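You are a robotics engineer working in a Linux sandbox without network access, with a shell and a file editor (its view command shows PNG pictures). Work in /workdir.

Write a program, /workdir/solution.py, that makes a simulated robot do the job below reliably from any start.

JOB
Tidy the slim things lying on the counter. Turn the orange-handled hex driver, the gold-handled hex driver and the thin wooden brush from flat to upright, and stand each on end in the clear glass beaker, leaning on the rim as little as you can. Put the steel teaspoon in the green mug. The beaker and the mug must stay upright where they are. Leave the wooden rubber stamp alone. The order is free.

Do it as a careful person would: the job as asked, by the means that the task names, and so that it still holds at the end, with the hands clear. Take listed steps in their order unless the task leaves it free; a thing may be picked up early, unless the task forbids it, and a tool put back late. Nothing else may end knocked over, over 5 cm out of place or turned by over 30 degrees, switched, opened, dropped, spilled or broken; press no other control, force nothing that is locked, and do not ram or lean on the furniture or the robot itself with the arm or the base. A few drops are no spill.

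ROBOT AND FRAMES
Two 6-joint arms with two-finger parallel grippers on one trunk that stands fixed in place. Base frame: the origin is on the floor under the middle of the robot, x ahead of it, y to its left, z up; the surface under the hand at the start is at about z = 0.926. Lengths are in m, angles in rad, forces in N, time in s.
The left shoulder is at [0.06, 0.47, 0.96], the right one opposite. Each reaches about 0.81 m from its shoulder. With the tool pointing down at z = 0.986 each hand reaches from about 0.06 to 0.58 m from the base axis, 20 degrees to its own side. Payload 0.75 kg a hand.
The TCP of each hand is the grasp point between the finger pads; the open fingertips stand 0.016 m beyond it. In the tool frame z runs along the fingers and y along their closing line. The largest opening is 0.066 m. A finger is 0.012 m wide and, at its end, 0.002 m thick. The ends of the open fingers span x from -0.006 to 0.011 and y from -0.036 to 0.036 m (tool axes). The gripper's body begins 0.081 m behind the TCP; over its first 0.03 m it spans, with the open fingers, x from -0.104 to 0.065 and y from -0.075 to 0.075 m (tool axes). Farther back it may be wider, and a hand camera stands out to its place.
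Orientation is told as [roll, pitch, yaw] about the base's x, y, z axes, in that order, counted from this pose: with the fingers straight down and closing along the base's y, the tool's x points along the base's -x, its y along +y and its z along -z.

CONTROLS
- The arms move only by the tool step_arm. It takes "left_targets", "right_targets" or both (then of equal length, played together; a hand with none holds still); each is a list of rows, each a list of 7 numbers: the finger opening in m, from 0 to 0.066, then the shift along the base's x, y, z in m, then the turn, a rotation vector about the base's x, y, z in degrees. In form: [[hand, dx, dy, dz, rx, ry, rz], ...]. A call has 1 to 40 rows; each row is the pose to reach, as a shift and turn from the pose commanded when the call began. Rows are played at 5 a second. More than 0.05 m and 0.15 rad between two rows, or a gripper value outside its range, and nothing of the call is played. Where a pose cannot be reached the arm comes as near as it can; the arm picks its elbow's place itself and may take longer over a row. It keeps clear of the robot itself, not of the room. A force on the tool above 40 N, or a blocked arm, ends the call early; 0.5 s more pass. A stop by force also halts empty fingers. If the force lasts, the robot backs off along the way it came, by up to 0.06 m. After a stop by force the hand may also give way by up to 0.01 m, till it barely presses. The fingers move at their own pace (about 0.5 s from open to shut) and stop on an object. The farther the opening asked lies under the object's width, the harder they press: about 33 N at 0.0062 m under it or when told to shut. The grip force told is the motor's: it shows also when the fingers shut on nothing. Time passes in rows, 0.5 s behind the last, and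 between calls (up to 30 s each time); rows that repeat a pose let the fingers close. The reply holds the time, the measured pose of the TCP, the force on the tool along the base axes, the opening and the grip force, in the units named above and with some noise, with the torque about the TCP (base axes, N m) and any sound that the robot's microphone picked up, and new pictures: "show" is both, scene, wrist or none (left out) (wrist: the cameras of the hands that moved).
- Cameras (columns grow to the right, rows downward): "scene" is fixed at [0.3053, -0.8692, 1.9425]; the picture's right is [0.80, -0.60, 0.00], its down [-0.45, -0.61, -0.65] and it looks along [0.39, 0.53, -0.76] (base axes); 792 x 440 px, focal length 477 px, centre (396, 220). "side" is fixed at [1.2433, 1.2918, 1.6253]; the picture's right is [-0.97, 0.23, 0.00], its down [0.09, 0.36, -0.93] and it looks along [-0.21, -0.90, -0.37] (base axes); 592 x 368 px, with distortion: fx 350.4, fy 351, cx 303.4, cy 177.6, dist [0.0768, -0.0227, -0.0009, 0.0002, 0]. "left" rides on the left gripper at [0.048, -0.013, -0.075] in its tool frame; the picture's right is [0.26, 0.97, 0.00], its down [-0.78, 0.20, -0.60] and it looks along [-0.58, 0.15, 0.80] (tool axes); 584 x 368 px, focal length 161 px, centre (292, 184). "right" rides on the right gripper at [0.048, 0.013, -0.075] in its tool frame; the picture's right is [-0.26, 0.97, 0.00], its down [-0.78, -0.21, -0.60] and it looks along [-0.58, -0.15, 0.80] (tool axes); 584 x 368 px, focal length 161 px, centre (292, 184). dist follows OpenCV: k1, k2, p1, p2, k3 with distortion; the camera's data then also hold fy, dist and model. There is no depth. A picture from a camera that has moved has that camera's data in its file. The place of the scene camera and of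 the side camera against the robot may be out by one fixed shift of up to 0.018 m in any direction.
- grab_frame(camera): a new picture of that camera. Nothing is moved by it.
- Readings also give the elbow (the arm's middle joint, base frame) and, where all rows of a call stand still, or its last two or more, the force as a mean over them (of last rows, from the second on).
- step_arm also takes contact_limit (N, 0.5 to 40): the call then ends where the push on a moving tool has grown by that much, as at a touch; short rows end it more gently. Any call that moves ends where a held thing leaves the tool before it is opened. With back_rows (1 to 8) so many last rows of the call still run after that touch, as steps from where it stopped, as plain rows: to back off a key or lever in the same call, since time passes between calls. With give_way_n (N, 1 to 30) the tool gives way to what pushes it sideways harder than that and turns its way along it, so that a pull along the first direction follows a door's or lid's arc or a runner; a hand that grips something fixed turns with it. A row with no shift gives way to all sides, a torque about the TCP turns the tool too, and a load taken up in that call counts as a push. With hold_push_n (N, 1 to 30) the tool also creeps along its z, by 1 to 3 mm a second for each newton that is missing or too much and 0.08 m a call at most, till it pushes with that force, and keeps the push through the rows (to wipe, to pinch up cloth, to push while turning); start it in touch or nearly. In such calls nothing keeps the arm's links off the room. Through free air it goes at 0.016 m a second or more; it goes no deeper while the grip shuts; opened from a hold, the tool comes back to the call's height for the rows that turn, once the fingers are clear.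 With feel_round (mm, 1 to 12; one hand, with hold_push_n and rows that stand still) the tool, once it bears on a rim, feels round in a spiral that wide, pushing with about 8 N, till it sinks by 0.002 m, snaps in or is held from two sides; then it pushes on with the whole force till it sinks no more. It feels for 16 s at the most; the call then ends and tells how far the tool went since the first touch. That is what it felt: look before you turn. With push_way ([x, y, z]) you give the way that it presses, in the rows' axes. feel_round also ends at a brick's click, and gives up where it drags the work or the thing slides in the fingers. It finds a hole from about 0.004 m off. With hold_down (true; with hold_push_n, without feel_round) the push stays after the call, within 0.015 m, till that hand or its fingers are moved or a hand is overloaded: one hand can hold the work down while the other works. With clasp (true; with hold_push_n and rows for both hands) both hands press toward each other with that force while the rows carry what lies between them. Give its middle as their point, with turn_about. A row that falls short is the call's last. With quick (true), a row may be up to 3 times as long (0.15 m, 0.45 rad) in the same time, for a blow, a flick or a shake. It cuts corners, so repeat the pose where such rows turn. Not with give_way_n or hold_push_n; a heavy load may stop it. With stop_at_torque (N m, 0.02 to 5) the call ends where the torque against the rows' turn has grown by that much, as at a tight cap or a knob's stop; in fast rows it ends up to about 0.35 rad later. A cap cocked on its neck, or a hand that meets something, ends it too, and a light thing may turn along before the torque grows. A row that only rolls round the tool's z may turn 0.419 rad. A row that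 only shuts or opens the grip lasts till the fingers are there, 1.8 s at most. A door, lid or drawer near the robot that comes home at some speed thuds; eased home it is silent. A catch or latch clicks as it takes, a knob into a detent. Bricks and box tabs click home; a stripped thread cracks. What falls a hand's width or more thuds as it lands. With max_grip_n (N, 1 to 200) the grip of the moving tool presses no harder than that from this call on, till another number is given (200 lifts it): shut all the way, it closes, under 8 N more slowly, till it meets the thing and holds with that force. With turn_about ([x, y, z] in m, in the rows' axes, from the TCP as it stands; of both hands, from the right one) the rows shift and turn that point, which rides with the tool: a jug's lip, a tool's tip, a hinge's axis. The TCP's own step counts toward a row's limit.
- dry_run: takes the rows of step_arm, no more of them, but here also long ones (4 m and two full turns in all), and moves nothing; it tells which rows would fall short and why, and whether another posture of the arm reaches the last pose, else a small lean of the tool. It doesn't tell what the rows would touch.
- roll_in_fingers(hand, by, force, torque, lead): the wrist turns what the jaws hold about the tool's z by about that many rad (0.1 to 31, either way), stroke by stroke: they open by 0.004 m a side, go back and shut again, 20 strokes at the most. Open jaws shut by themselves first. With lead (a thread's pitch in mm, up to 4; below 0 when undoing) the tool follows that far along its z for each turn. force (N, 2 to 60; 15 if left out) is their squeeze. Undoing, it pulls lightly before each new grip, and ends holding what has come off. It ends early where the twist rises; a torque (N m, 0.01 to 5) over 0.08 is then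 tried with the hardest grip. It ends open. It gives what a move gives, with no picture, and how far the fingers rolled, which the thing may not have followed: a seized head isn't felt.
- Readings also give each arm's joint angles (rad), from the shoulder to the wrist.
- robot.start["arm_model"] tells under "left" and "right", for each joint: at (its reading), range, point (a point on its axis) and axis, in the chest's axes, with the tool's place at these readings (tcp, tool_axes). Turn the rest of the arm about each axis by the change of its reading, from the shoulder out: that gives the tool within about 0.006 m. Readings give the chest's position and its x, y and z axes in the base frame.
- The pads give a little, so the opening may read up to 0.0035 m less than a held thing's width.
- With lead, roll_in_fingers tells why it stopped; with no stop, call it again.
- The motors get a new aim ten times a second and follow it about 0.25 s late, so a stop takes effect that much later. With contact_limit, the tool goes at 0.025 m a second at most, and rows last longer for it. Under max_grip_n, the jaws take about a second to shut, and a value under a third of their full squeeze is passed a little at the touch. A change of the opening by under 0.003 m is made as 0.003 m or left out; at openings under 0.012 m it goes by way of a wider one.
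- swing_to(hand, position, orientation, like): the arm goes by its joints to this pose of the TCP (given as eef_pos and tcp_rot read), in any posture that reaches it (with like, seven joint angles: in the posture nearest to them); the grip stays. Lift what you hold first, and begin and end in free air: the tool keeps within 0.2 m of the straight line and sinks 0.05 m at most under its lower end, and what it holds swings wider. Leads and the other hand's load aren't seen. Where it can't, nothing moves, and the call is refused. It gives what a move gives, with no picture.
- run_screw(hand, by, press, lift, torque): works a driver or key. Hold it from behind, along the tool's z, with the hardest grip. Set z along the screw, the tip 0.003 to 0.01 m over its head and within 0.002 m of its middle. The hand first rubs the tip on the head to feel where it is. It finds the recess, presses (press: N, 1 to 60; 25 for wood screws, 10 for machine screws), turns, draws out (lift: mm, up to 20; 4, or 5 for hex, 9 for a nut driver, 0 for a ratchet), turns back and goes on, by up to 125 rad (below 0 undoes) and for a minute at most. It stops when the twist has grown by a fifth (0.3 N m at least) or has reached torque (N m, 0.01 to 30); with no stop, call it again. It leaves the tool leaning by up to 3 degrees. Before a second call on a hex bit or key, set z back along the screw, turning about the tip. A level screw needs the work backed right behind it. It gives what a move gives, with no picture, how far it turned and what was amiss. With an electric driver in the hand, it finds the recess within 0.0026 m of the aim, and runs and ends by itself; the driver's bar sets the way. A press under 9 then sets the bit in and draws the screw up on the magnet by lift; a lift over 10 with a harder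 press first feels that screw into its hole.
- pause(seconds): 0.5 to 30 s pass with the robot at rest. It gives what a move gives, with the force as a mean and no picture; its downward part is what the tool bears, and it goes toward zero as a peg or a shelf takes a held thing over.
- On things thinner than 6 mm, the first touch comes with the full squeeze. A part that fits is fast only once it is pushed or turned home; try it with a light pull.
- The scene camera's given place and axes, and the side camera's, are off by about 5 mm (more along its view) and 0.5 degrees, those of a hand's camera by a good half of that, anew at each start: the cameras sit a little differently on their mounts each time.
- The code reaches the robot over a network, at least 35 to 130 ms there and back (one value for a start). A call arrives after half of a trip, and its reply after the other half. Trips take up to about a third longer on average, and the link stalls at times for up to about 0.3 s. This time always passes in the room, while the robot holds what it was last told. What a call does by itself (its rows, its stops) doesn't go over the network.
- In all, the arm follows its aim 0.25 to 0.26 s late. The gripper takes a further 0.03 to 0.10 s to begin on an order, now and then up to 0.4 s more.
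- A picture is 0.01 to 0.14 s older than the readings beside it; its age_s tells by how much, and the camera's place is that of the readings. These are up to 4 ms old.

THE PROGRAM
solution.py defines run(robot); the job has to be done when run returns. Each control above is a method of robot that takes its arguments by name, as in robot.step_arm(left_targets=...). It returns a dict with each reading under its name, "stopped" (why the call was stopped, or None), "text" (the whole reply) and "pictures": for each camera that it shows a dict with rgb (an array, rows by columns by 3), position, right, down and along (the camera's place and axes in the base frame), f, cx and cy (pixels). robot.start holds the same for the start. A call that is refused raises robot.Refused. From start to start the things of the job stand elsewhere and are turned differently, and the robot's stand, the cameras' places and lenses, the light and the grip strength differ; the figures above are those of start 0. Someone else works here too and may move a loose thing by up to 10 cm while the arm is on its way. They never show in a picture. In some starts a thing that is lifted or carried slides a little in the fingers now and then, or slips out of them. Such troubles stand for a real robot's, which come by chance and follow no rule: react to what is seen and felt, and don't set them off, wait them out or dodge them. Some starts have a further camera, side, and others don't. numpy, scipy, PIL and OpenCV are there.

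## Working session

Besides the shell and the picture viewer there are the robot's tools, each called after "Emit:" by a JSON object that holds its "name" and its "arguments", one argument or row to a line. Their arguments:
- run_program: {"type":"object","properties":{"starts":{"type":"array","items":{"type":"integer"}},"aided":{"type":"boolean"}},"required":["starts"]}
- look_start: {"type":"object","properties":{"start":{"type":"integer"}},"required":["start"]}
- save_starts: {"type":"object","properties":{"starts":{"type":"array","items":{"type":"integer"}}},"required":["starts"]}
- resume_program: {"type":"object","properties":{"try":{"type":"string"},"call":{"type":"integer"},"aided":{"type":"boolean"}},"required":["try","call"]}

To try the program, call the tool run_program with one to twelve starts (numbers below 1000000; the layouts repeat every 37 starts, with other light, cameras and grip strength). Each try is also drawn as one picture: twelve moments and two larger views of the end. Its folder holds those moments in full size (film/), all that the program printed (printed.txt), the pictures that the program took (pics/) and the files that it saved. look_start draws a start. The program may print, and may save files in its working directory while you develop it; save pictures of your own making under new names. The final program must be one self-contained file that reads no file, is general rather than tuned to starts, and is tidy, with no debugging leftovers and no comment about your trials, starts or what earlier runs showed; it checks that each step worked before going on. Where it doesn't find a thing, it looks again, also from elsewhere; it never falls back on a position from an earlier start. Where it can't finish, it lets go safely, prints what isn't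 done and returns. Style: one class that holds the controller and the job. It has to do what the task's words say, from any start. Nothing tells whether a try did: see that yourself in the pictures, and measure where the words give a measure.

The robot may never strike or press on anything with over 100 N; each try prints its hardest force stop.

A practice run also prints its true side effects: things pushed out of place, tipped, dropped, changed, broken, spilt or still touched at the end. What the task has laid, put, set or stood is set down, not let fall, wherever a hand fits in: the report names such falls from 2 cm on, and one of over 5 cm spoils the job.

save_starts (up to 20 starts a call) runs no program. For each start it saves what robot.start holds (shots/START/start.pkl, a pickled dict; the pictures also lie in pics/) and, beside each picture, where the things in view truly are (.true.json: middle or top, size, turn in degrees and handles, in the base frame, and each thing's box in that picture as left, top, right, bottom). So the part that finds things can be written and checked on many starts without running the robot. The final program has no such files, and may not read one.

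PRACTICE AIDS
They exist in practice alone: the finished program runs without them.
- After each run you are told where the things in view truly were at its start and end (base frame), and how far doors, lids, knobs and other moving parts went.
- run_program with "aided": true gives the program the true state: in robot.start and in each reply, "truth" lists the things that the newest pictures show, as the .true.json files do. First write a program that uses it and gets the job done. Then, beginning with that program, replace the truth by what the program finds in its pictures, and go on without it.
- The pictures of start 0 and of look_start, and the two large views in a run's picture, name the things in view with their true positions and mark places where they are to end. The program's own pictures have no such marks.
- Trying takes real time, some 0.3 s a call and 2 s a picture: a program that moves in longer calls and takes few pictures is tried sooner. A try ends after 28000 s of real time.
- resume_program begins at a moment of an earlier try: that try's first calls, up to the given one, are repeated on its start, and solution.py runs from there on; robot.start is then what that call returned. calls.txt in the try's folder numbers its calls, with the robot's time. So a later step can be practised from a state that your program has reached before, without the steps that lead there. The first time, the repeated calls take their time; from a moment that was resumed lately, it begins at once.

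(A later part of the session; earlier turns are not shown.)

```bash
cd /workdir; cat src/a_geometry.py src/b_vision.py
```

```text
"""Stand two hex drivers and a brush upright in a beaker and put a teaspoon in a mug.

The arms first look the counter over and calibrate their own joint errors on what they see.
Each slim thing is then pinched near its upper end, turned upright, measured in the fingers
with the other hand's camera and set down on its flat end, so that it stands by itself.
What lies awkwardly is first raked nearer or laid down where a hand can take it better.
A setback is a RuntimeError; after one the hands are freed and lost things are looked for.
"""
from itertools import groupby
from types import SimpleNamespace as Record

import cv2
import numpy as np
from scipy.spatial import Delaunay
from scipy.spatial.transform import Rotation

X, Y, Z = np.eye(3)
COUNTER = 0.926
OTHER = {'left': 'right', 'right': 'left'}

# The part of the counter that is worked on, as lowest and highest x and y, and its middle.
BOUNDS = np.array([[0.24, -0.86], [0.9, 0.67]])
CENTRE = np.array([0.55, -0.05, COUNTER])

# The arm: lengths, the crank in the upper arm, and the part of each joint's range that is used.
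SHOULDER = {'left': np.array([0.06, 0.47, 0.96]), 'right': np.array([0.06, -0.47, 0.96])}
JOINT_SIGN = {'left': np.array([-1, 1, 1, -1, 1, -1]), 'right': np.ones(6)}
UPPER_ARM, FOREARM, WRIST_TO_TCP, CRANK = 0.30585, 0.300, 0.19974, 0.19595
JOINT_LOW = np.array([-1.7, -0.85, 0.40, -2.90, 0.22, -2.90])
JOINT_HIGH = np.array([1.7, 1.20, 2.55, 2.90, 2.12, 2.90])
STRETCHED_ELBOW = 0.88
REST = np.array([0.0, -0.5, 1.6, 0.0, 1.5, 0.0])
TOOL_DOWN = np.diag([-1.0, 1.0, -1.0])

# How far an arm may be from its readings: throughout, and from one posture to the next.
ARM_DOUBT = np.r_[np.radians([0.8, 1.2, 1.2, 1.5, 3, 3]), [0.009] * 3, [0.0008] * 3, [0.007] * 3]
SLACK_DOUBT = np.radians([0.1, 0.15, 0.15, 0.2, 0.2, 0.2])

# The hand in the tool frame. A finger's y counts from its pad; spheres are x, y, z, radius.
FINGERTIP = np.array([0.003, 0.0, 0.017])
FINGER_OUTLINE = np.array([[16.6, 25.1, -31.7], [7.6, 0.5, 17.9],
                           [-1.6, -0.1, 15.0], [-20.3, 5.5, -28.9]]) / 1000
FINGER_HULL = np.array([
    [[8, 0, 18], [8, 2, 18], [-2, 0, 17], [-2, 2, 17]],
    [[21, 0, -36], [18, 25, -32], [-21, 2, -32], [-16, 25, -34]],
    [[26, 3, -50], [26, 27, -50], [-21, 5, -56], [-21, 27, -56]],
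    [[20, 8, -70], [20, 29, -70], [-21, 8, -70], [-21, 29, -70]]]) / 1000
FINGER_SPHERES = np.array([
    [3, 0.5, 13, 5], [2.5, 2, 5, 7.5], [2, 4, -5, 10.5],
    [1, 7, -18, 15], [1, 10, -36, 20], [2.5, 13, -58, 24]]) / 1000
PALM_SPHERES = np.array([
    [0, 56, -100, 27], [0, -56, -100, 27], [0, 22, -104, 32], [0, -22, -104, 32],
    [-50, 0, -105, 28], [-84, 0, -110, 34], [50, 0, -88, 26],
    [0, 0, -145, 42], [0, 0, -195, 42]]) / 1000
TIP_SPHERES = 6
SHUT, AJAR, OPEN, WIDE = 0.0, 0.013, 0.026, 0.066

STAND_OFF = 0.05      # from where close work begins
OVER_RIM = 0.016      # how high a load passes over a vessel's rim
SPOT_RADIUS = 0.0165  # how far from the beaker's middle the rods stand
EMPTY = 0.0009        # the opening under which shut fingers hold nothing
LET_GO = 0.012        # how much the fingers open to let go
PRESS = 0.003         # how far below the beaker's floor a rod is aimed, to be sure that it stands
RAKE = 0.075          # how far the fingertips draw in what is out of reach
SHADOW = 0.007        # how far a shadow reaches around a thing
LARGEST_MOVE = 0.12   # how far from its place a thing is first looked for


# Geometry

def unit(vector):
    return vector / np.maximum(np.linalg.norm(vector, axis=-1, keepdims=True), 1e-12)


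def dot(a, b):
    return np.sum(a * b, axis=-1)


def apply(matrix, vector):
    return (matrix @ np.asarray(vector)[..., None])[..., 0]


def transposed(matrix):
    return np.swapaxes(matrix, -1, -2)


def ramp(value, low, high):
    """0 at low, 1 at high, linear between them."""
    return np.clip((value - low) / (high - low), 0, 1)


def turn(axis, angle):
    """Rotation matrices about unit axes; both arguments broadcast."""
    angle = np.asarray(angle, float)[..., None, None]
    skew = np.cross(np.eye(3), np.asarray(axis, float)[..., None, :])
    return np.eye(3) + np.sin(angle) * skew + (1 - np.cos(angle)) * (skew @ skew)


def twist(vector):
    """Rotation matrices of rotation vectors."""
    return turn(unit(vector), np.linalg.norm(vector, axis=-1))


def rotation_vector(matrix):
    return Rotation.from_matrix(matrix).as_rotvec()


def level(angle):
    """Horizontal unit vectors with these headings."""
    return np.stack([np.cos(angle), np.sin(angle), np.zeros_like(angle)], axis=-1)


def heading(vector):
    return np.arctan2(vector[..., 1], vector[..., 0])


def combinations(*options):
    """One flat array for each list of options, together holding every combination."""
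    return [grid.ravel() for grid in np.meshgrid(*options, indexing='ij')]


def frame(origin, axes):
    """Homogeneous poses from origins and axes."""
    pose = np.zeros(np.broadcast_shapes(origin.shape[:-1], axes.shape[:-2]) + (4, 4))
    pose[..., :3, :3], pose[..., :3, 3], pose[..., 3, 3] = axes, origin, 1
    return pose


def placed(pose, points):
    """A thing's own points in the frame that its pose is given in."""
    return points @ transposed(pose[..., :3, :3]) + pose[..., None, :3, 3]


def shifted(pose, shift):
    return frame(shift, np.eye(3)) @ pose


def nudged(pose, change, pivot):
    """A pose shifted along and turned about its own axes, at a pivot on its x axis."""
    axes = twist(change[..., 3:])
    return pose @ frame(change[..., :3] + pivot * (X - axes[..., 0]), axes)


def drawn_back(tool, distance):
    return tool @ frame(-distance * Z, np.eye(3))


def lifted(tool):
    """Where a tool goes to take what it has pinched off the counter."""
    return shifted(drawn_back(tool, 0.02), 0.025 * Z)


# The arms' joints

def forward(hand, joints):
    """TCP, tool axes, elbow and wrist for joint angles of any batch shape."""
    q = np.moveaxis(joints, -1, 0)
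    base = turn(Z, q[0])
    elbow = SHOULDER[hand] + UPPER_ARM * (base @ turn(Y, q[1] + CRANK))[..., 2]
    forearm = base @ turn(Y, q[1] + q[2])
    wrist = elbow + FOREARM * forearm[..., 2]
    axes = forearm @ turn(Z, q[3]) @ turn(Y, q[4]) @ turn(Z, q[5])
    return wrist + WRIST_TO_TCP * axes[..., 2], axes, elbow, wrist


def inverse(hand, tcp, axes):
    """Joint angles with the elbow up and the wrist bent forward; out of reach, it is straight."""
    wrist = tcp - WRIST_TO_TCP * axes[..., 2] - SHOULDER[hand]
    cosine = (dot(wrist, wrist) - UPPER_ARM ** 2 - FOREARM ** 2) / (2 * UPPER_ARM * FOREARM)
    bend = np.arccos(np.clip(cosine, -1, 1))
    swing = heading(wrist)
    lean = (np.arctan2(np.hypot(wrist[..., 0], wrist[..., 1]), wrist[..., 2])
            - np.arctan2(FOREARM * np.sin(bend), UPPER_ARM + FOREARM * np.cos(bend)))
    rest = transposed(turn(Z, swing) @ turn(Y, lean + bend)) @ axes
    return np.stack([swing, lean - CRANK, bend + CRANK, heading(rest[..., 2]),
                     np.arccos(np.clip(rest[..., 2, 2], -1, 1)),
                     np.arctan2(rest[..., 2, 1], -rest[..., 2, 0])], axis=-1)


def joint_room(joints):
    """The least angle left to a limit; rolled over, the hand's body limits the wrist's bend."""
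    room = np.minimum(joints - JOINT_LOW, JOINT_HIGH - joints).min(axis=-1)
    bend_limit = JOINT_HIGH[4] - 0.17 * ramp(np.abs(joints[..., 5]), 1.0, 2.0)
    return np.minimum(room, bend_limit - joints[..., 4])


def overreached(joints):
    """Whether the arm is so stretched and low that its friction would read as a blow."""
    return (joints[..., 1] > 0.78) & (joints[..., 2] < 0.64)


def friction_lag(joints):
    """How far each joint rests from its command after its angle has risen, and has fallen."""
    load = np.sin(joints[1] + CRANK)
    return (np.array([-2, -1.5 + 9.5 * load, -1, -2, -2, -3]) / 1000,
            np.array([2, 31 + 26 * load, 14, 3, 7, 3]) / 1000)


def resample(corners, step):
    """Joint angles along a polyline, about step apart, and their distance along it."""
    along = np.r_[0, np.cumsum(np.abs(np.diff(corners, axis=0)).max(axis=1) + 1e-9)]
    stations = np.linspace(0, along[-1], int(along[-1] / step) + 2)
    return np.stack([np.interp(stations, along, column) for column in corners.T], 1), stations
# The things

# A thing is 'lying', 'held', 'standing' on its foot or, like the spoon, just 'inside' its vessel.
# It is 'lost' while it has to be looked for, and 'missing' if that was in vain.
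# A slim thing's origin is its foot, the end it will stand on, and its x runs along it.
# Its shape tells what it looks like and how it is handled:
#   bars     stripes of one colour: point, direction, half sizes, colour, contrast
#   ends     where a stripe stops: point, way out, radius, offset aside, colour, contrast
#   spots    points that have a colour, or with a negative weight lack it: point, colour, weight
#   seed     a colour to look for, and a point that has it
#   loyalty  how much better it has to show elsewhere to be taken as moved
#   bulk     what to keep clear of: point, radius, rise
#   cover    what hides other things: point, radius
#   holds    where it can be pinched: point, width, cost
#   hoops    the heights at which a vessel's wall has to be in view to tell its place
ORANGE, GOLD, WOOD, GREEN, WARM, DARK, STEEL, SHINY = range(8)


def bars(first, last, count, radius, colour, contrast, direction=X):
    return [[*(along * direction), *direction, radius, radius, radius, colour, contrast]
            for along in np.linspace(first, last, count)]


def beads(first, last, radius):
    count = int((last - first) / 0.011)
    return [[along, 0, 0, radius, radius]
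            for along in np.linspace(first + radius, last - radius, count)]


def new_shape(**parts):
    """A shape with these parts, and the usual ones for the rest."""
    tables = {'bars': 11, 'ends': 10, 'spots': 5, 'bulk': 5, 'holds': 5}
    parts.update({name: np.reshape(parts.get(name, []), (-1, width))
                  for name, width in tables.items()})
    parts['cover'] = np.reshape(parts.get('cover', parts['bulk'][:, :4]), (-1, 4))
    usual = {'length': 0.0, 'height': 0.0, 'round': False, 'vessel': None, 'loyalty': 1.4}
    return Record(**{**usual, **parts})


def driver_shape(colour):
    """A hex driver: a handle of this colour at the foot, and a thin brass shaft."""
    return new_shape(
        length=0.165, height=0.008, vessel='beaker', loyalty=1.1, seed=(colour, 0.041 * X),
        bars=bars(0.009, 0.077, 7, 0.0088, colour, 0.7) + bars(0.099, 0.156, 5, 0.0017, WARM, 0.25),
        ends=[[along, 0, 0, *out, 0.0055, aside, colour, 0.7]
              for along, out in ((0.0005, -X), (0.087, X)) for aside in (-0.004, 0.004)
              ] + [[0.1627, 0, 0, *X, 0.001, 0, WARM, 0.2]],
        spots=[[-0.014, 0, 0, colour, -1.0]],
        bulk=beads(0, 0.088, 0.0095) + beads(0.087, 0.165, 0.003),
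        holds=[[0.122, 0, 0, 0.0034, 0], [0.134, 0, 0, 0.0034, 1], [0.11, 0, 0, 0.0034, 1],
               [0.15, 0, 0, 0.0034, 3], [0.06, 0, 0, 0.018, 0], [0.02, 0, 0, 0.017, 1]])


def spoon_point(along):
    """A point of the spoon's middle line, which arches between the bowl and the handle's end."""
    return [along, 0, np.interp(along, [0.03, 0.055, 0.08, 0.1, 0.12],
                                [0, 0.0035, 0.0015, -0.0026, -0.0045])]


WORK_AREA = np.column_stack(combinations(np.linspace(0.35, 0.78, 6), np.linspace(-0.75, 0.55, 14),
                                         [COUNTER]))
RIM_RADIUS, RIM_HEIGHT = 0.0345, 0.094
MUG_HANDLE = np.array([[55, 0, 80], [68, 0, 73], [72, 0, 58], [64, 0, 40], [52, 0, 28]]) / 1000
RODS = ('orange driver', 'gold driver', 'brush')
ORDER = (*RODS, 'spoon')
RING = level(np.linspace(0, 2 * np.pi, 20, endpoint=False))
SHAPES = {
    'orange driver': driver_shape(ORANGE),
    'gold driver': driver_shape(GOLD),
    'brush': new_shape(
        length=0.159, height=0.0055, vessel='beaker', loyalty=1.1, seed=(WOOD, 0.055 * X),
        bars=bars(0.007, 0.103, 8, 0.0055, WOOD, 0.6) + bars(0.142, 0.152, 2, 0.006, WARM, 0.12),
        ends=[[0, 0, 0, *-X, 0.005, 0, WOOD, 0.6], [0.114, 0, 0, *X, 0, 0, WOOD, 0.6]],
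        spots=[[-0.011, 0, 0, WOOD, -1.0], [0.125, 0, 0, WOOD, -2.0]],
        bulk=beads(0, 0.159, 0.007),
        holds=[[0.123, 0, 0, 0.014, 0], [0.108, 0, 0, 0.013, 1], [0.07, 0, 0, 0.012, 0],
               [0.04, 0, 0, 0.011, 1], [0.015, 0, 0, 0.011, 3]]),
    'spoon': new_shape(
        length=0.14, height=0.007, vessel='mug', seed=(STEEL, 0.022 * X),
        bars=[[*spoon_point(along), *X, 0, *section, 0.45]
              for stations, *section in (((0.012, 0.018, 0.024, 0.03), 0.0135, 0.004, STEEL),
                                         ((0.055, 0.07, 0.085), 0.0025, 0.0015, SHINY),
                                         ((0.1, 0.111, 0.122, 0.132), 0.004, 0.0015, SHINY))
              for along in stations],
        ends=[[0, 0, 0, *-X, 0, 0, STEEL, 0.45], [*spoon_point(0.14), *X, 0, 0, SHINY, 0.45]],
        spots=[[-0.01, 0, 0, STEEL, -1.0], [*spoon_point(0.149), STEEL, -1.0]],
        bulk=beads(0, 0.055, 0.015) + beads(0.05, 0.14, 0.006),
        holds=[[*spoon_point(0.098), 0.007, 0], [*spoon_point(0.108), 0.008, 1.5],
               [*spoon_point(0.07), 0.005, 0]]),
    'beaker': new_shape(
        round=True, floor=0.004, seed=(None, RIM_RADIUS * X + RIM_HEIGHT * Z), hoops=[RIM_HEIGHT],
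        bars=[[*(RIM_RADIUS * out + RIM_HEIGHT * Z), *np.cross(Z, out), *[0.0008] * 3, DARK, 0.15]
              for out in RING],
        bulk=[[0, 0, 0, 0.038, 0.095]], cover=[]),
    'mug': new_shape(
        round=True, floor=0.01, seed=(GREEN, 0.02 * Z), hoops=[RIM_HEIGHT, 0.02],
        bars=bars(0.01, 0.035, 4, 0.039, GREEN, 0.7, Z),
        ends=[[0, 0, z, *out, radius * np.cos(angle), radius * np.sin(angle), GREEN, 0.7]
              for z, out, radius in ((0.004, -Z, 0.038), (0.095, Z, -0.039))
              for angle in np.linspace(-1, 1, 5)],
        bulk=[[0, 0, 0, 0.04, 0.095], [0.048, 0, 0, 0.01, 0.088], [0.066, 0, 0, 0.012, 0.085]],
        cover=[[0, 0, 0.018, 0.043], [0, 0, 0.048, 0.043], [0, 0, 0.078, 0.043],
               [0.058, 0, 0.068, 0.021], [0.055, 0, 0.04, 0.021]]),
    'stamp': new_shape(
        seed=(WOOD, 0.01 * Z),
        spots=([[0, 0, z, WOOD, 1.0] for z in (0.025, 0.04, 0.055, 0.068)]
               + [[x, y, 0.012, WOOD, 0.6] for x in (-0.022, 0.022) for y in (-0.008, 0.008)]
               + [[*(0.05 * out + 0.01 * Z), WOOD, -0.3] for out in RING[::4]]),
        bulk=[[0, 0, 0, 0.038, 0.03], [0, 0, 0, 0.02, 0.08]],
        cover=[[0, 0, 0.012, 0.036], [0, 0, 0.055, 0.025]]),
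}


def resting(shape, place):
    """The pose of a thing that rests on the counter at x, y and a heading."""
    height = np.full(place.shape[:-1] + (1,), COUNTER + shape.height)
    return frame(np.concatenate([place[..., :2], height], axis=-1), turn(Z, place[..., 2]))


def at_rest(shape):
    return 'lying' if shape.length else 'standing'


def middle(thing):
    return placed(thing.pose, thing.shape.length / 2 * X[None])[0]


def whereabouts(thing):
    return CENTRE if thing.pose is None else middle(thing)


def tips(thing):
    return placed(thing.pose, np.outer([0, thing.shape.length], X))


def displacement(thing, former_tips):
    return np.linalg.norm(tips(thing) - former_tips, axis=1).max()


def lean(thing):
    """A slim thing's angle from upright."""
    return np.arccos(np.clip(thing.pose[2, 0], -1, 1))


# Finding shapes in pictures

def project(camera, points):
    """Pixels and depths of points; a batch of cameras broadcasts against them."""
    local = apply(transposed(camera.axes), points - camera.eye)
    depth = local[..., 2]
    return camera.centre + camera.focal * local[..., :2] / np.maximum(depth, 1e-3)[..., None], depth


def back_project(camera, pixels, height):
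    """Where the rays through these pixels come down to a height; NaN where they do not."""
    rays = np.c_[(pixels - camera.centre) / camera.focal, np.ones(len(pixels))] @ camera.axes.T
    drop = np.where(rays[:, 2] < -0.05, rays[:, 2], np.nan)
    return camera.eye + rays * ((height - camera.eye[2]) / drop)[:, None]


def look_up(image, pixels, depth, outside):
    """The image's values at the nearest pixels."""
    column, row = np.moveaxis(np.rint(np.clip(pixels, -9, 9999)).astype(int), -1, 0)
    inside = ((column >= 0) & (column < image.shape[1]) & (row >= 0) & (row < image.shape[0])
              & (depth > 0.02))
    return np.where(inside, image[row * inside, column * inside], outside)


def finger_shape(camera, opening):
    """The edges of the open fingertips in the tool frame, as the hand's own camera sees them."""
    stations = [(a, b, share) for a, b in ((1, 0), (2, 3)) for share in (0.07, 0.15, 0.25, 0.35)]
    stations += [(1, 2, share) for share in (0.3, 0.5, 0.7)]
    ends = []
    for side in (1, -1):
        corners = (FINGER_OUTLINE + [0, opening / 2, 0]) * [1, side, 1]
        for a, b, share in stations:
            point = corners[a] + share * (corners[b] - corners[a])
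            out = unit(np.cross(corners[b] - corners[a], point - camera.eye))
            out *= np.sign(out @ (point - corners.mean(axis=0)))
            ends.append([*point, *out, 0, 0, 0, 0.5])
    return new_shape(ends=ends)


def colour_maps(rgb, counter, hidden):
    """How far each pixel has each colour, with the counter's pixels taken as grey."""
    image = cv2.GaussianBlur(rgb.astype(np.float32), (0, 0), 0.6)
    pixels = image[counter]
    brightness = pixels.sum(axis=1)
    low, high = np.percentile(brightness, [55, 88])
    grey = np.median(pixels[(brightness >= low) & (brightness <= high)], axis=0)
    red, green, blue = np.moveaxis(image / np.maximum(grey, 1), -1, 0)
    warm = (red - blue) / (red + blue + 0.1)
    hue = (red - green) / np.maximum(red - blue, 0.03) + 0.15 * warm
    clipped = ramp(image[..., 0], 235, 250)
    cool = np.maximum(red, blue)
    greenness = (green - cool) / (green + cool + 0.1)
    light = (red + green + blue) / 3
    coloured = np.maximum(ramp(warm, 0.15, 0.3), ramp(greenness, 0.08, 0.16))
    plain = ((light > 0.4) & (light < 1.4) & (coloured < 0.3) & ~hidden).astype(np.float32)
    around = ((cv2.blur(light * plain, (71, 71)) + 0.01) / (cv2.blur(plain, (71, 71)) + 0.01))
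    steel = ramp(light / around, 0.9, 0.35) * (1 - coloured)
    shiny = np.maximum(steel, ramp(light / around, 1.1, 1.6) * (1 - coloured))
    return np.stack([
        ramp(warm, 0.15, 0.7) * ramp(hue, 0.6, 0.68),
        ramp(warm * (1 + 0.6 * clipped), 0.1, 0.42) * ramp(hue, 0.5, 0.45)
        * np.maximum(ramp(hue, 0.18, 0.28), clipped),
        ramp(warm, 0.07, 0.34) * ramp(hue, 0.43, 0.49) * ramp(hue, 0.69, 0.61),
        ramp(greenness, 0.03, 0.2),
        np.clip(warm, 0, 0.6),
        -np.log(light + 0.1),
        *(cv2.morphologyEx(metal.astype(np.float32), cv2.MORPH_CLOSE, np.ones((3, 3)))
          for metal in (steel, shiny))]).astype(np.float16)


def sample(view, colour, points):
    """A view's colour maps at points in its camera's frame; NaN where it does not see."""
    depth = np.maximum(points[..., 2], 1e-3)
    height, width = view.maps.shape[1:]
    centre, focal = view.camera.centre, view.camera.focal
    column = np.clip(centre[0] + focal * points[..., 0] / depth, 0, width - 1.01)
    row = np.clip(centre[1] + focal * points[..., 1] / depth, 0, height - 1.01)
    left, top = column.astype(np.int32), row.astype(np.int32)
    right, below = column - left, row - top
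    index = (colour.astype(np.int32) * height + top) * width + left
    upper, lower = (view.maps.take(start) * (1 - right) + view.maps.take(start + 1) * right
                    for start in (index, index + width))
    return np.where(depth > 0.02, upper * (1 - below) + lower * below, np.nan)


def in_camera(view, poses):
    """Poses in a view's camera frame, and the camera's place in the frames of the poses."""
    relative = np.linalg.inv(frame(view.camera.eye, view.camera.axes)) @ poses
    eye = -apply(transposed(relative[..., :3, :3]), relative[..., :3, 3])
    return relative.astype(np.float32), eye[..., None, :].astype(np.float32)


def crossing(view, points, along, across):
    """The picture's normal to a line, and the step across the line that is one pixel along it."""
    depth = np.maximum(points[..., 2:], 0.02)
    along, across = (way[..., :2] - points[..., :2] * way[..., 2:] / depth
                     for way in (along, across))
    normal = unit(along[..., ::-1] * np.float32([-1, 1]))
    slant = np.maximum(np.abs(dot(normal, across)), 0.1)
    return normal, depth[..., 0] / (view.camera.focal * slant)


def end_edges(ends, eye):
    """Where the ends' outlines lie for an eye, the way along them and the way out across them."""
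    sight, outward = unit(ends[:, :3] - eye), ends[:, 3:6]
    facing = dot(sight, outward)[..., None]
    away = unit(sight - facing * outward)
    along = np.cross(outward, away)
    return (ends[:, :3] - ends[:, 6:7] * np.sign(facing) * away + ends[:, 7:8] * along,
            along, unit(outward - facing * sight))


def likeness(views, shape, poses):
    """How well a shape shows at these poses where it can be seen, and how much of it can."""
    bar, end, spot = (part.astype(np.float32) for part in (shape.bars, shape.ends, shape.spots))
    worth = np.r_[np.ones(len(bar)), np.full(len(end), 0.6), spot[:, 4]]
    total = seen = 0
    distances = [np.linalg.norm(poses[..., :3, 3] - view.camera.eye, axis=-1) for view in views]
    weights = (np.maximum(np.min(distances, axis=0), 0.3) / np.maximum(distances, 0.3)) ** 2
    for view, weight in zip(views, weights):
        relative, eye = in_camera(view, poses)
        across = unit(np.cross(bar[:, 3:6], bar[:, :3] - eye))
        half = np.linalg.norm(across * bar[:, 6:9], axis=-1)
        points, axes = placed(relative, bar[:, :3]), transposed(relative[..., :3, :3])
        across = across @ axes
        pixel = crossing(view, points, bar[:, 3:6] @ axes, across)[1]
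        inner, outer = np.maximum(0.55 * half, 0.8 * pixel), 1.15 * half + 2.6 * pixel
        left, right, *inside = (sample(view, bar[:, 9], points + offset[..., None] * across)
                                for offset in (-outer, outer, -inner, 0 * inner, inner))
        wide = ramp(half / pixel, 0.5, 2.5)
        filled = np.where(bar[:, 9] == GREEN, np.min(inside, axis=0), np.mean(inside, axis=0))
        stripe = (wide * filled + (1 - wide) * np.max(inside, axis=0)
                  - np.where(bar[:, 9] >= STEEL, np.maximum(left, right), np.fmax(left, right)))
        stripe = np.clip(stripe / (bar[:, 10] * np.clip(half / pixel, 0.6, 1)), 0, 1)
        edges, _, out = end_edges(end, eye)
        edges = edges @ axes + relative[..., None, :3, 3]
        out = out @ axes * (0.001 + 1.5 * edges[..., 2:] / view.camera.focal)
        step = sample(view, end[:, 8], edges - out) - sample(view, end[:, 8], edges + out)
        marked = sample(view, spot[:, 3], placed(relative, spot[:, :3]))
        shown = np.concatenate([stripe, np.clip(step / end[:, 9], 0, 1), marked], axis=-1)
        total += weight * (np.nan_to_num(shown) @ worth)
        seen += weight * (np.isfinite(shown) @ worth.clip(0))
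    whole = worth.clip(0).sum()
    return total / (seen + 0.2 * (whole - seen).clip(0)), seen / whole


def evidence(like, seen):
    """A likeness, counted the more, the more of the shape it rests on."""
    return like * np.sqrt(seen / (seen + 1.5))


def trace(view, shape, pose, reach):
    """Find a shape's bars and ends within some pixels of where a pose puts them.

    Each mark is a point of the shape, the pixel found, the picture's normal there and a doubt.
    """
    relative, eye = in_camera(view, pose)
    bar, end = shape.bars, shape.ends
    edges, edgeways, out = end_edges(end, eye)
    local = np.r_[bar[:, :3], edges]
    across = np.r_[unit(np.cross(bar[:, 3:6], bar[:, :3] - eye)), out]
    half = np.r_[np.linalg.norm(across[:len(bar)] * bar[:, 6:9], axis=-1), np.zeros(len(end))]
    colour, contrast = np.r_[bar[:, 9:], end[:, 8:]].T
    along = np.r_[bar[:, 3:6], edgeways] @ relative[:3, :3].T
    points, across = placed(relative, local), across @ relative[:3, :3].T
    normal, pixel = crossing(view, points, along, across)
    half = np.where(half > 0, np.maximum(half / pixel, 0.7), 0)
    blur = np.maximum(0.9, 0.18 * half)
    steps = np.linspace(-1, 1, 91) * (half + reach + 2.5 * blur)[:, None]
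    profile = sample(view, colour[:, None],
                     points[:, None] + (steps * pixel[:, None])[..., None] * across[:, None])
    shifts = np.linspace(-reach, reach, 61)
    slopes = []
    for side in (1, -1):
        lag = (steps[:, None] - shifts[:, None] - side * half[:, None, None]) / blur[:, None, None]
        kernel = -side * lag * np.exp(-lag ** 2 / 2)
        kernel -= kernel.mean(axis=-1, keepdims=True)
        slopes.append(2 * apply(kernel, profile) / np.abs(kernel).sum(axis=-1))
    response = np.where(half[:, None] > 0, (slopes[0] + slopes[1]) / 2, slopes[0])
    peak = np.argmax(np.nan_to_num(response), axis=1)
    rows = np.arange(len(peak))
    weaker = np.where(half > 0, np.minimum(*slopes)[rows, peak], response[rows, peak])
    good = (weaker > 0.25 * contrast) & (peak > 0) & (peak < len(shifts) - 1)
    found = points + (shifts[peak] * pixel)[:, None] * across
    found = view.camera.centre + view.camera.focal * found[:, :2] / np.maximum(found[:, 2:], 0.02)
    doubt = np.hypot(0.35, np.where(half > 0, 0.0003 / pixel + 0.03 * half, 0.0008 / pixel))
    return np.c_[local, found, normal, doubt][good]


def misfit(camera, points, marks):
    """How far points project from their marks, in units of the marks' doubt."""
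    return dot(project(camera, points)[0] - marks[:, 3:5], marks[:, 5:7]) / marks[:, 7]


def trust(residual):
    """The weight of a mark in a fit, which falls off for outliers."""
    return 1 / (1 + (residual / 2) ** 2)


def fit(views, shape, pose, spread, pivot, reaches=(4, 2.5, 2)):
    """The pose near this one that best fits the marks traced in the views, and the marks."""
    change = np.zeros(6)
    for reach in reaches:
        marks = [trace(view, shape, nudged(pose, change * spread, pivot), reach) for view in views]
        for _ in range(4):
            trials = nudged(pose, (change + 1e-3 * np.eye(7, 6, -1)) * spread, pivot)
            residual = np.concatenate([misfit(view.camera, placed(trials, found[:, :3]), found)
                                       for view, found in zip(views, marks)], axis=1)
            slope = (residual[1:] - residual[0]) / 1e-3
            weighted = slope * trust(residual[0] * 2 / reach)
            change -= np.linalg.solve(weighted @ slope.T + np.eye(6),
                                      weighted @ residual[0] + change)
    return nudged(pose, change * spread, pivot), marks


def climb(views, shape, poses, spread, pivot, random):
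    """The best pose that a random search finds from these, its likeness and its share seen."""
    for scale in (1, 0.6, 0.35, 0.2, 0):
        like, seen = likeness(views, shape, poses)
        order = np.argsort(-evidence(like, seen))[:int(4 + 30 * scale)]
        if scale:
            changes = random.normal(0, scale, (len(order), 500 // len(order), 6)) * spread
            changes[:, 0] = 0
            poses = nudged(poses[order, None], changes, pivot).reshape(-1, 4, 4)
    return poses[order[0]], like[order[0]], seen[order[0]]


def identify(views, shape, expected, suggest, spread, pivot, loyalty, random):
    """Fit a shape from an expected pose, if any, or from the poses that suggest() gives.

    Those have to do better by the factor loyalty. Its likeness is 0 if it is not seen well enough.
    """
    def fitted(start, least_like=0.45, least_seen=0.3):
        pose = fit(views, shape, start, spread, pivot, (5, 3, 2))[0] if len(shape.bars) else start
        like, seen = likeness(views, shape, pose)
        return pose, like * (like > least_like and seen > least_seen), evidence(like, seen)

    pose, like, support = (None, 0, 0) if expected is None else fitted(expected)
    if like * loyalty < 1 and len(others := suggest()):
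        start = climb(views, shape, others, spread, pivot, random)[0]
        other = fitted(start) if expected is None else fitted(start, max(0.55, 1.1 * like), 0.5)
        if other[1] and other[2] > support * loyalty:
            return other[:2]
    return pose, like


def candidates(view, shape, centre, radius):
    """Poses on the counter that the coloured pixels of a view suggest within a circle."""
    colour, anchor = shape.seed
    if colour is None:
        dark = np.nan_to_num(view.maps[DARK], nan=2.0).astype(np.float32)
        strength = 4 * cv2.morphologyEx(dark, cv2.MORPH_TOPHAT, np.ones((7, 7), np.uint8))
        strength *= (view.maps[WARM] < 0.15) & (view.maps[GREEN] < 0.3)
    else:
        strength = np.nan_to_num(view.maps[colour])
    rows, columns = np.nonzero((strength > 0.5) & view.near_plain)
    points = back_project(view.camera, np.c_[columns, rows], COUNTER + shape.height + anchor[2])
    rays = points - view.camera.eye
    points = points[(np.linalg.norm(points[:, :2] - centre[:2], axis=1) < radius + 0.06)
                    & ((BOUNDS[0] < points[:, :2]) & (points[:, :2] < BOUNDS[1])).all(axis=1)
                    & (np.linalg.norm(rays, axis=1) < 0.7) & (unit(rays)[:, 2] < -0.22)]
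    for cell in 0.005 * 1.2 ** np.arange(30):
        cells = np.unique(np.floor(points[:, :2] / cell), axis=0, return_index=True)[1]
        if len(cells) <= 250:
            break
    angles = np.linspace(0, 2 * np.pi, 60 if anchor[0] else 16, endpoint=False)
    index, angle = combinations(cells, angles)
    origins = points[index] - anchor[0] * level(angle)
    return resting(shape, np.c_[origins[:, :2], angle * (not shape.round)])
```

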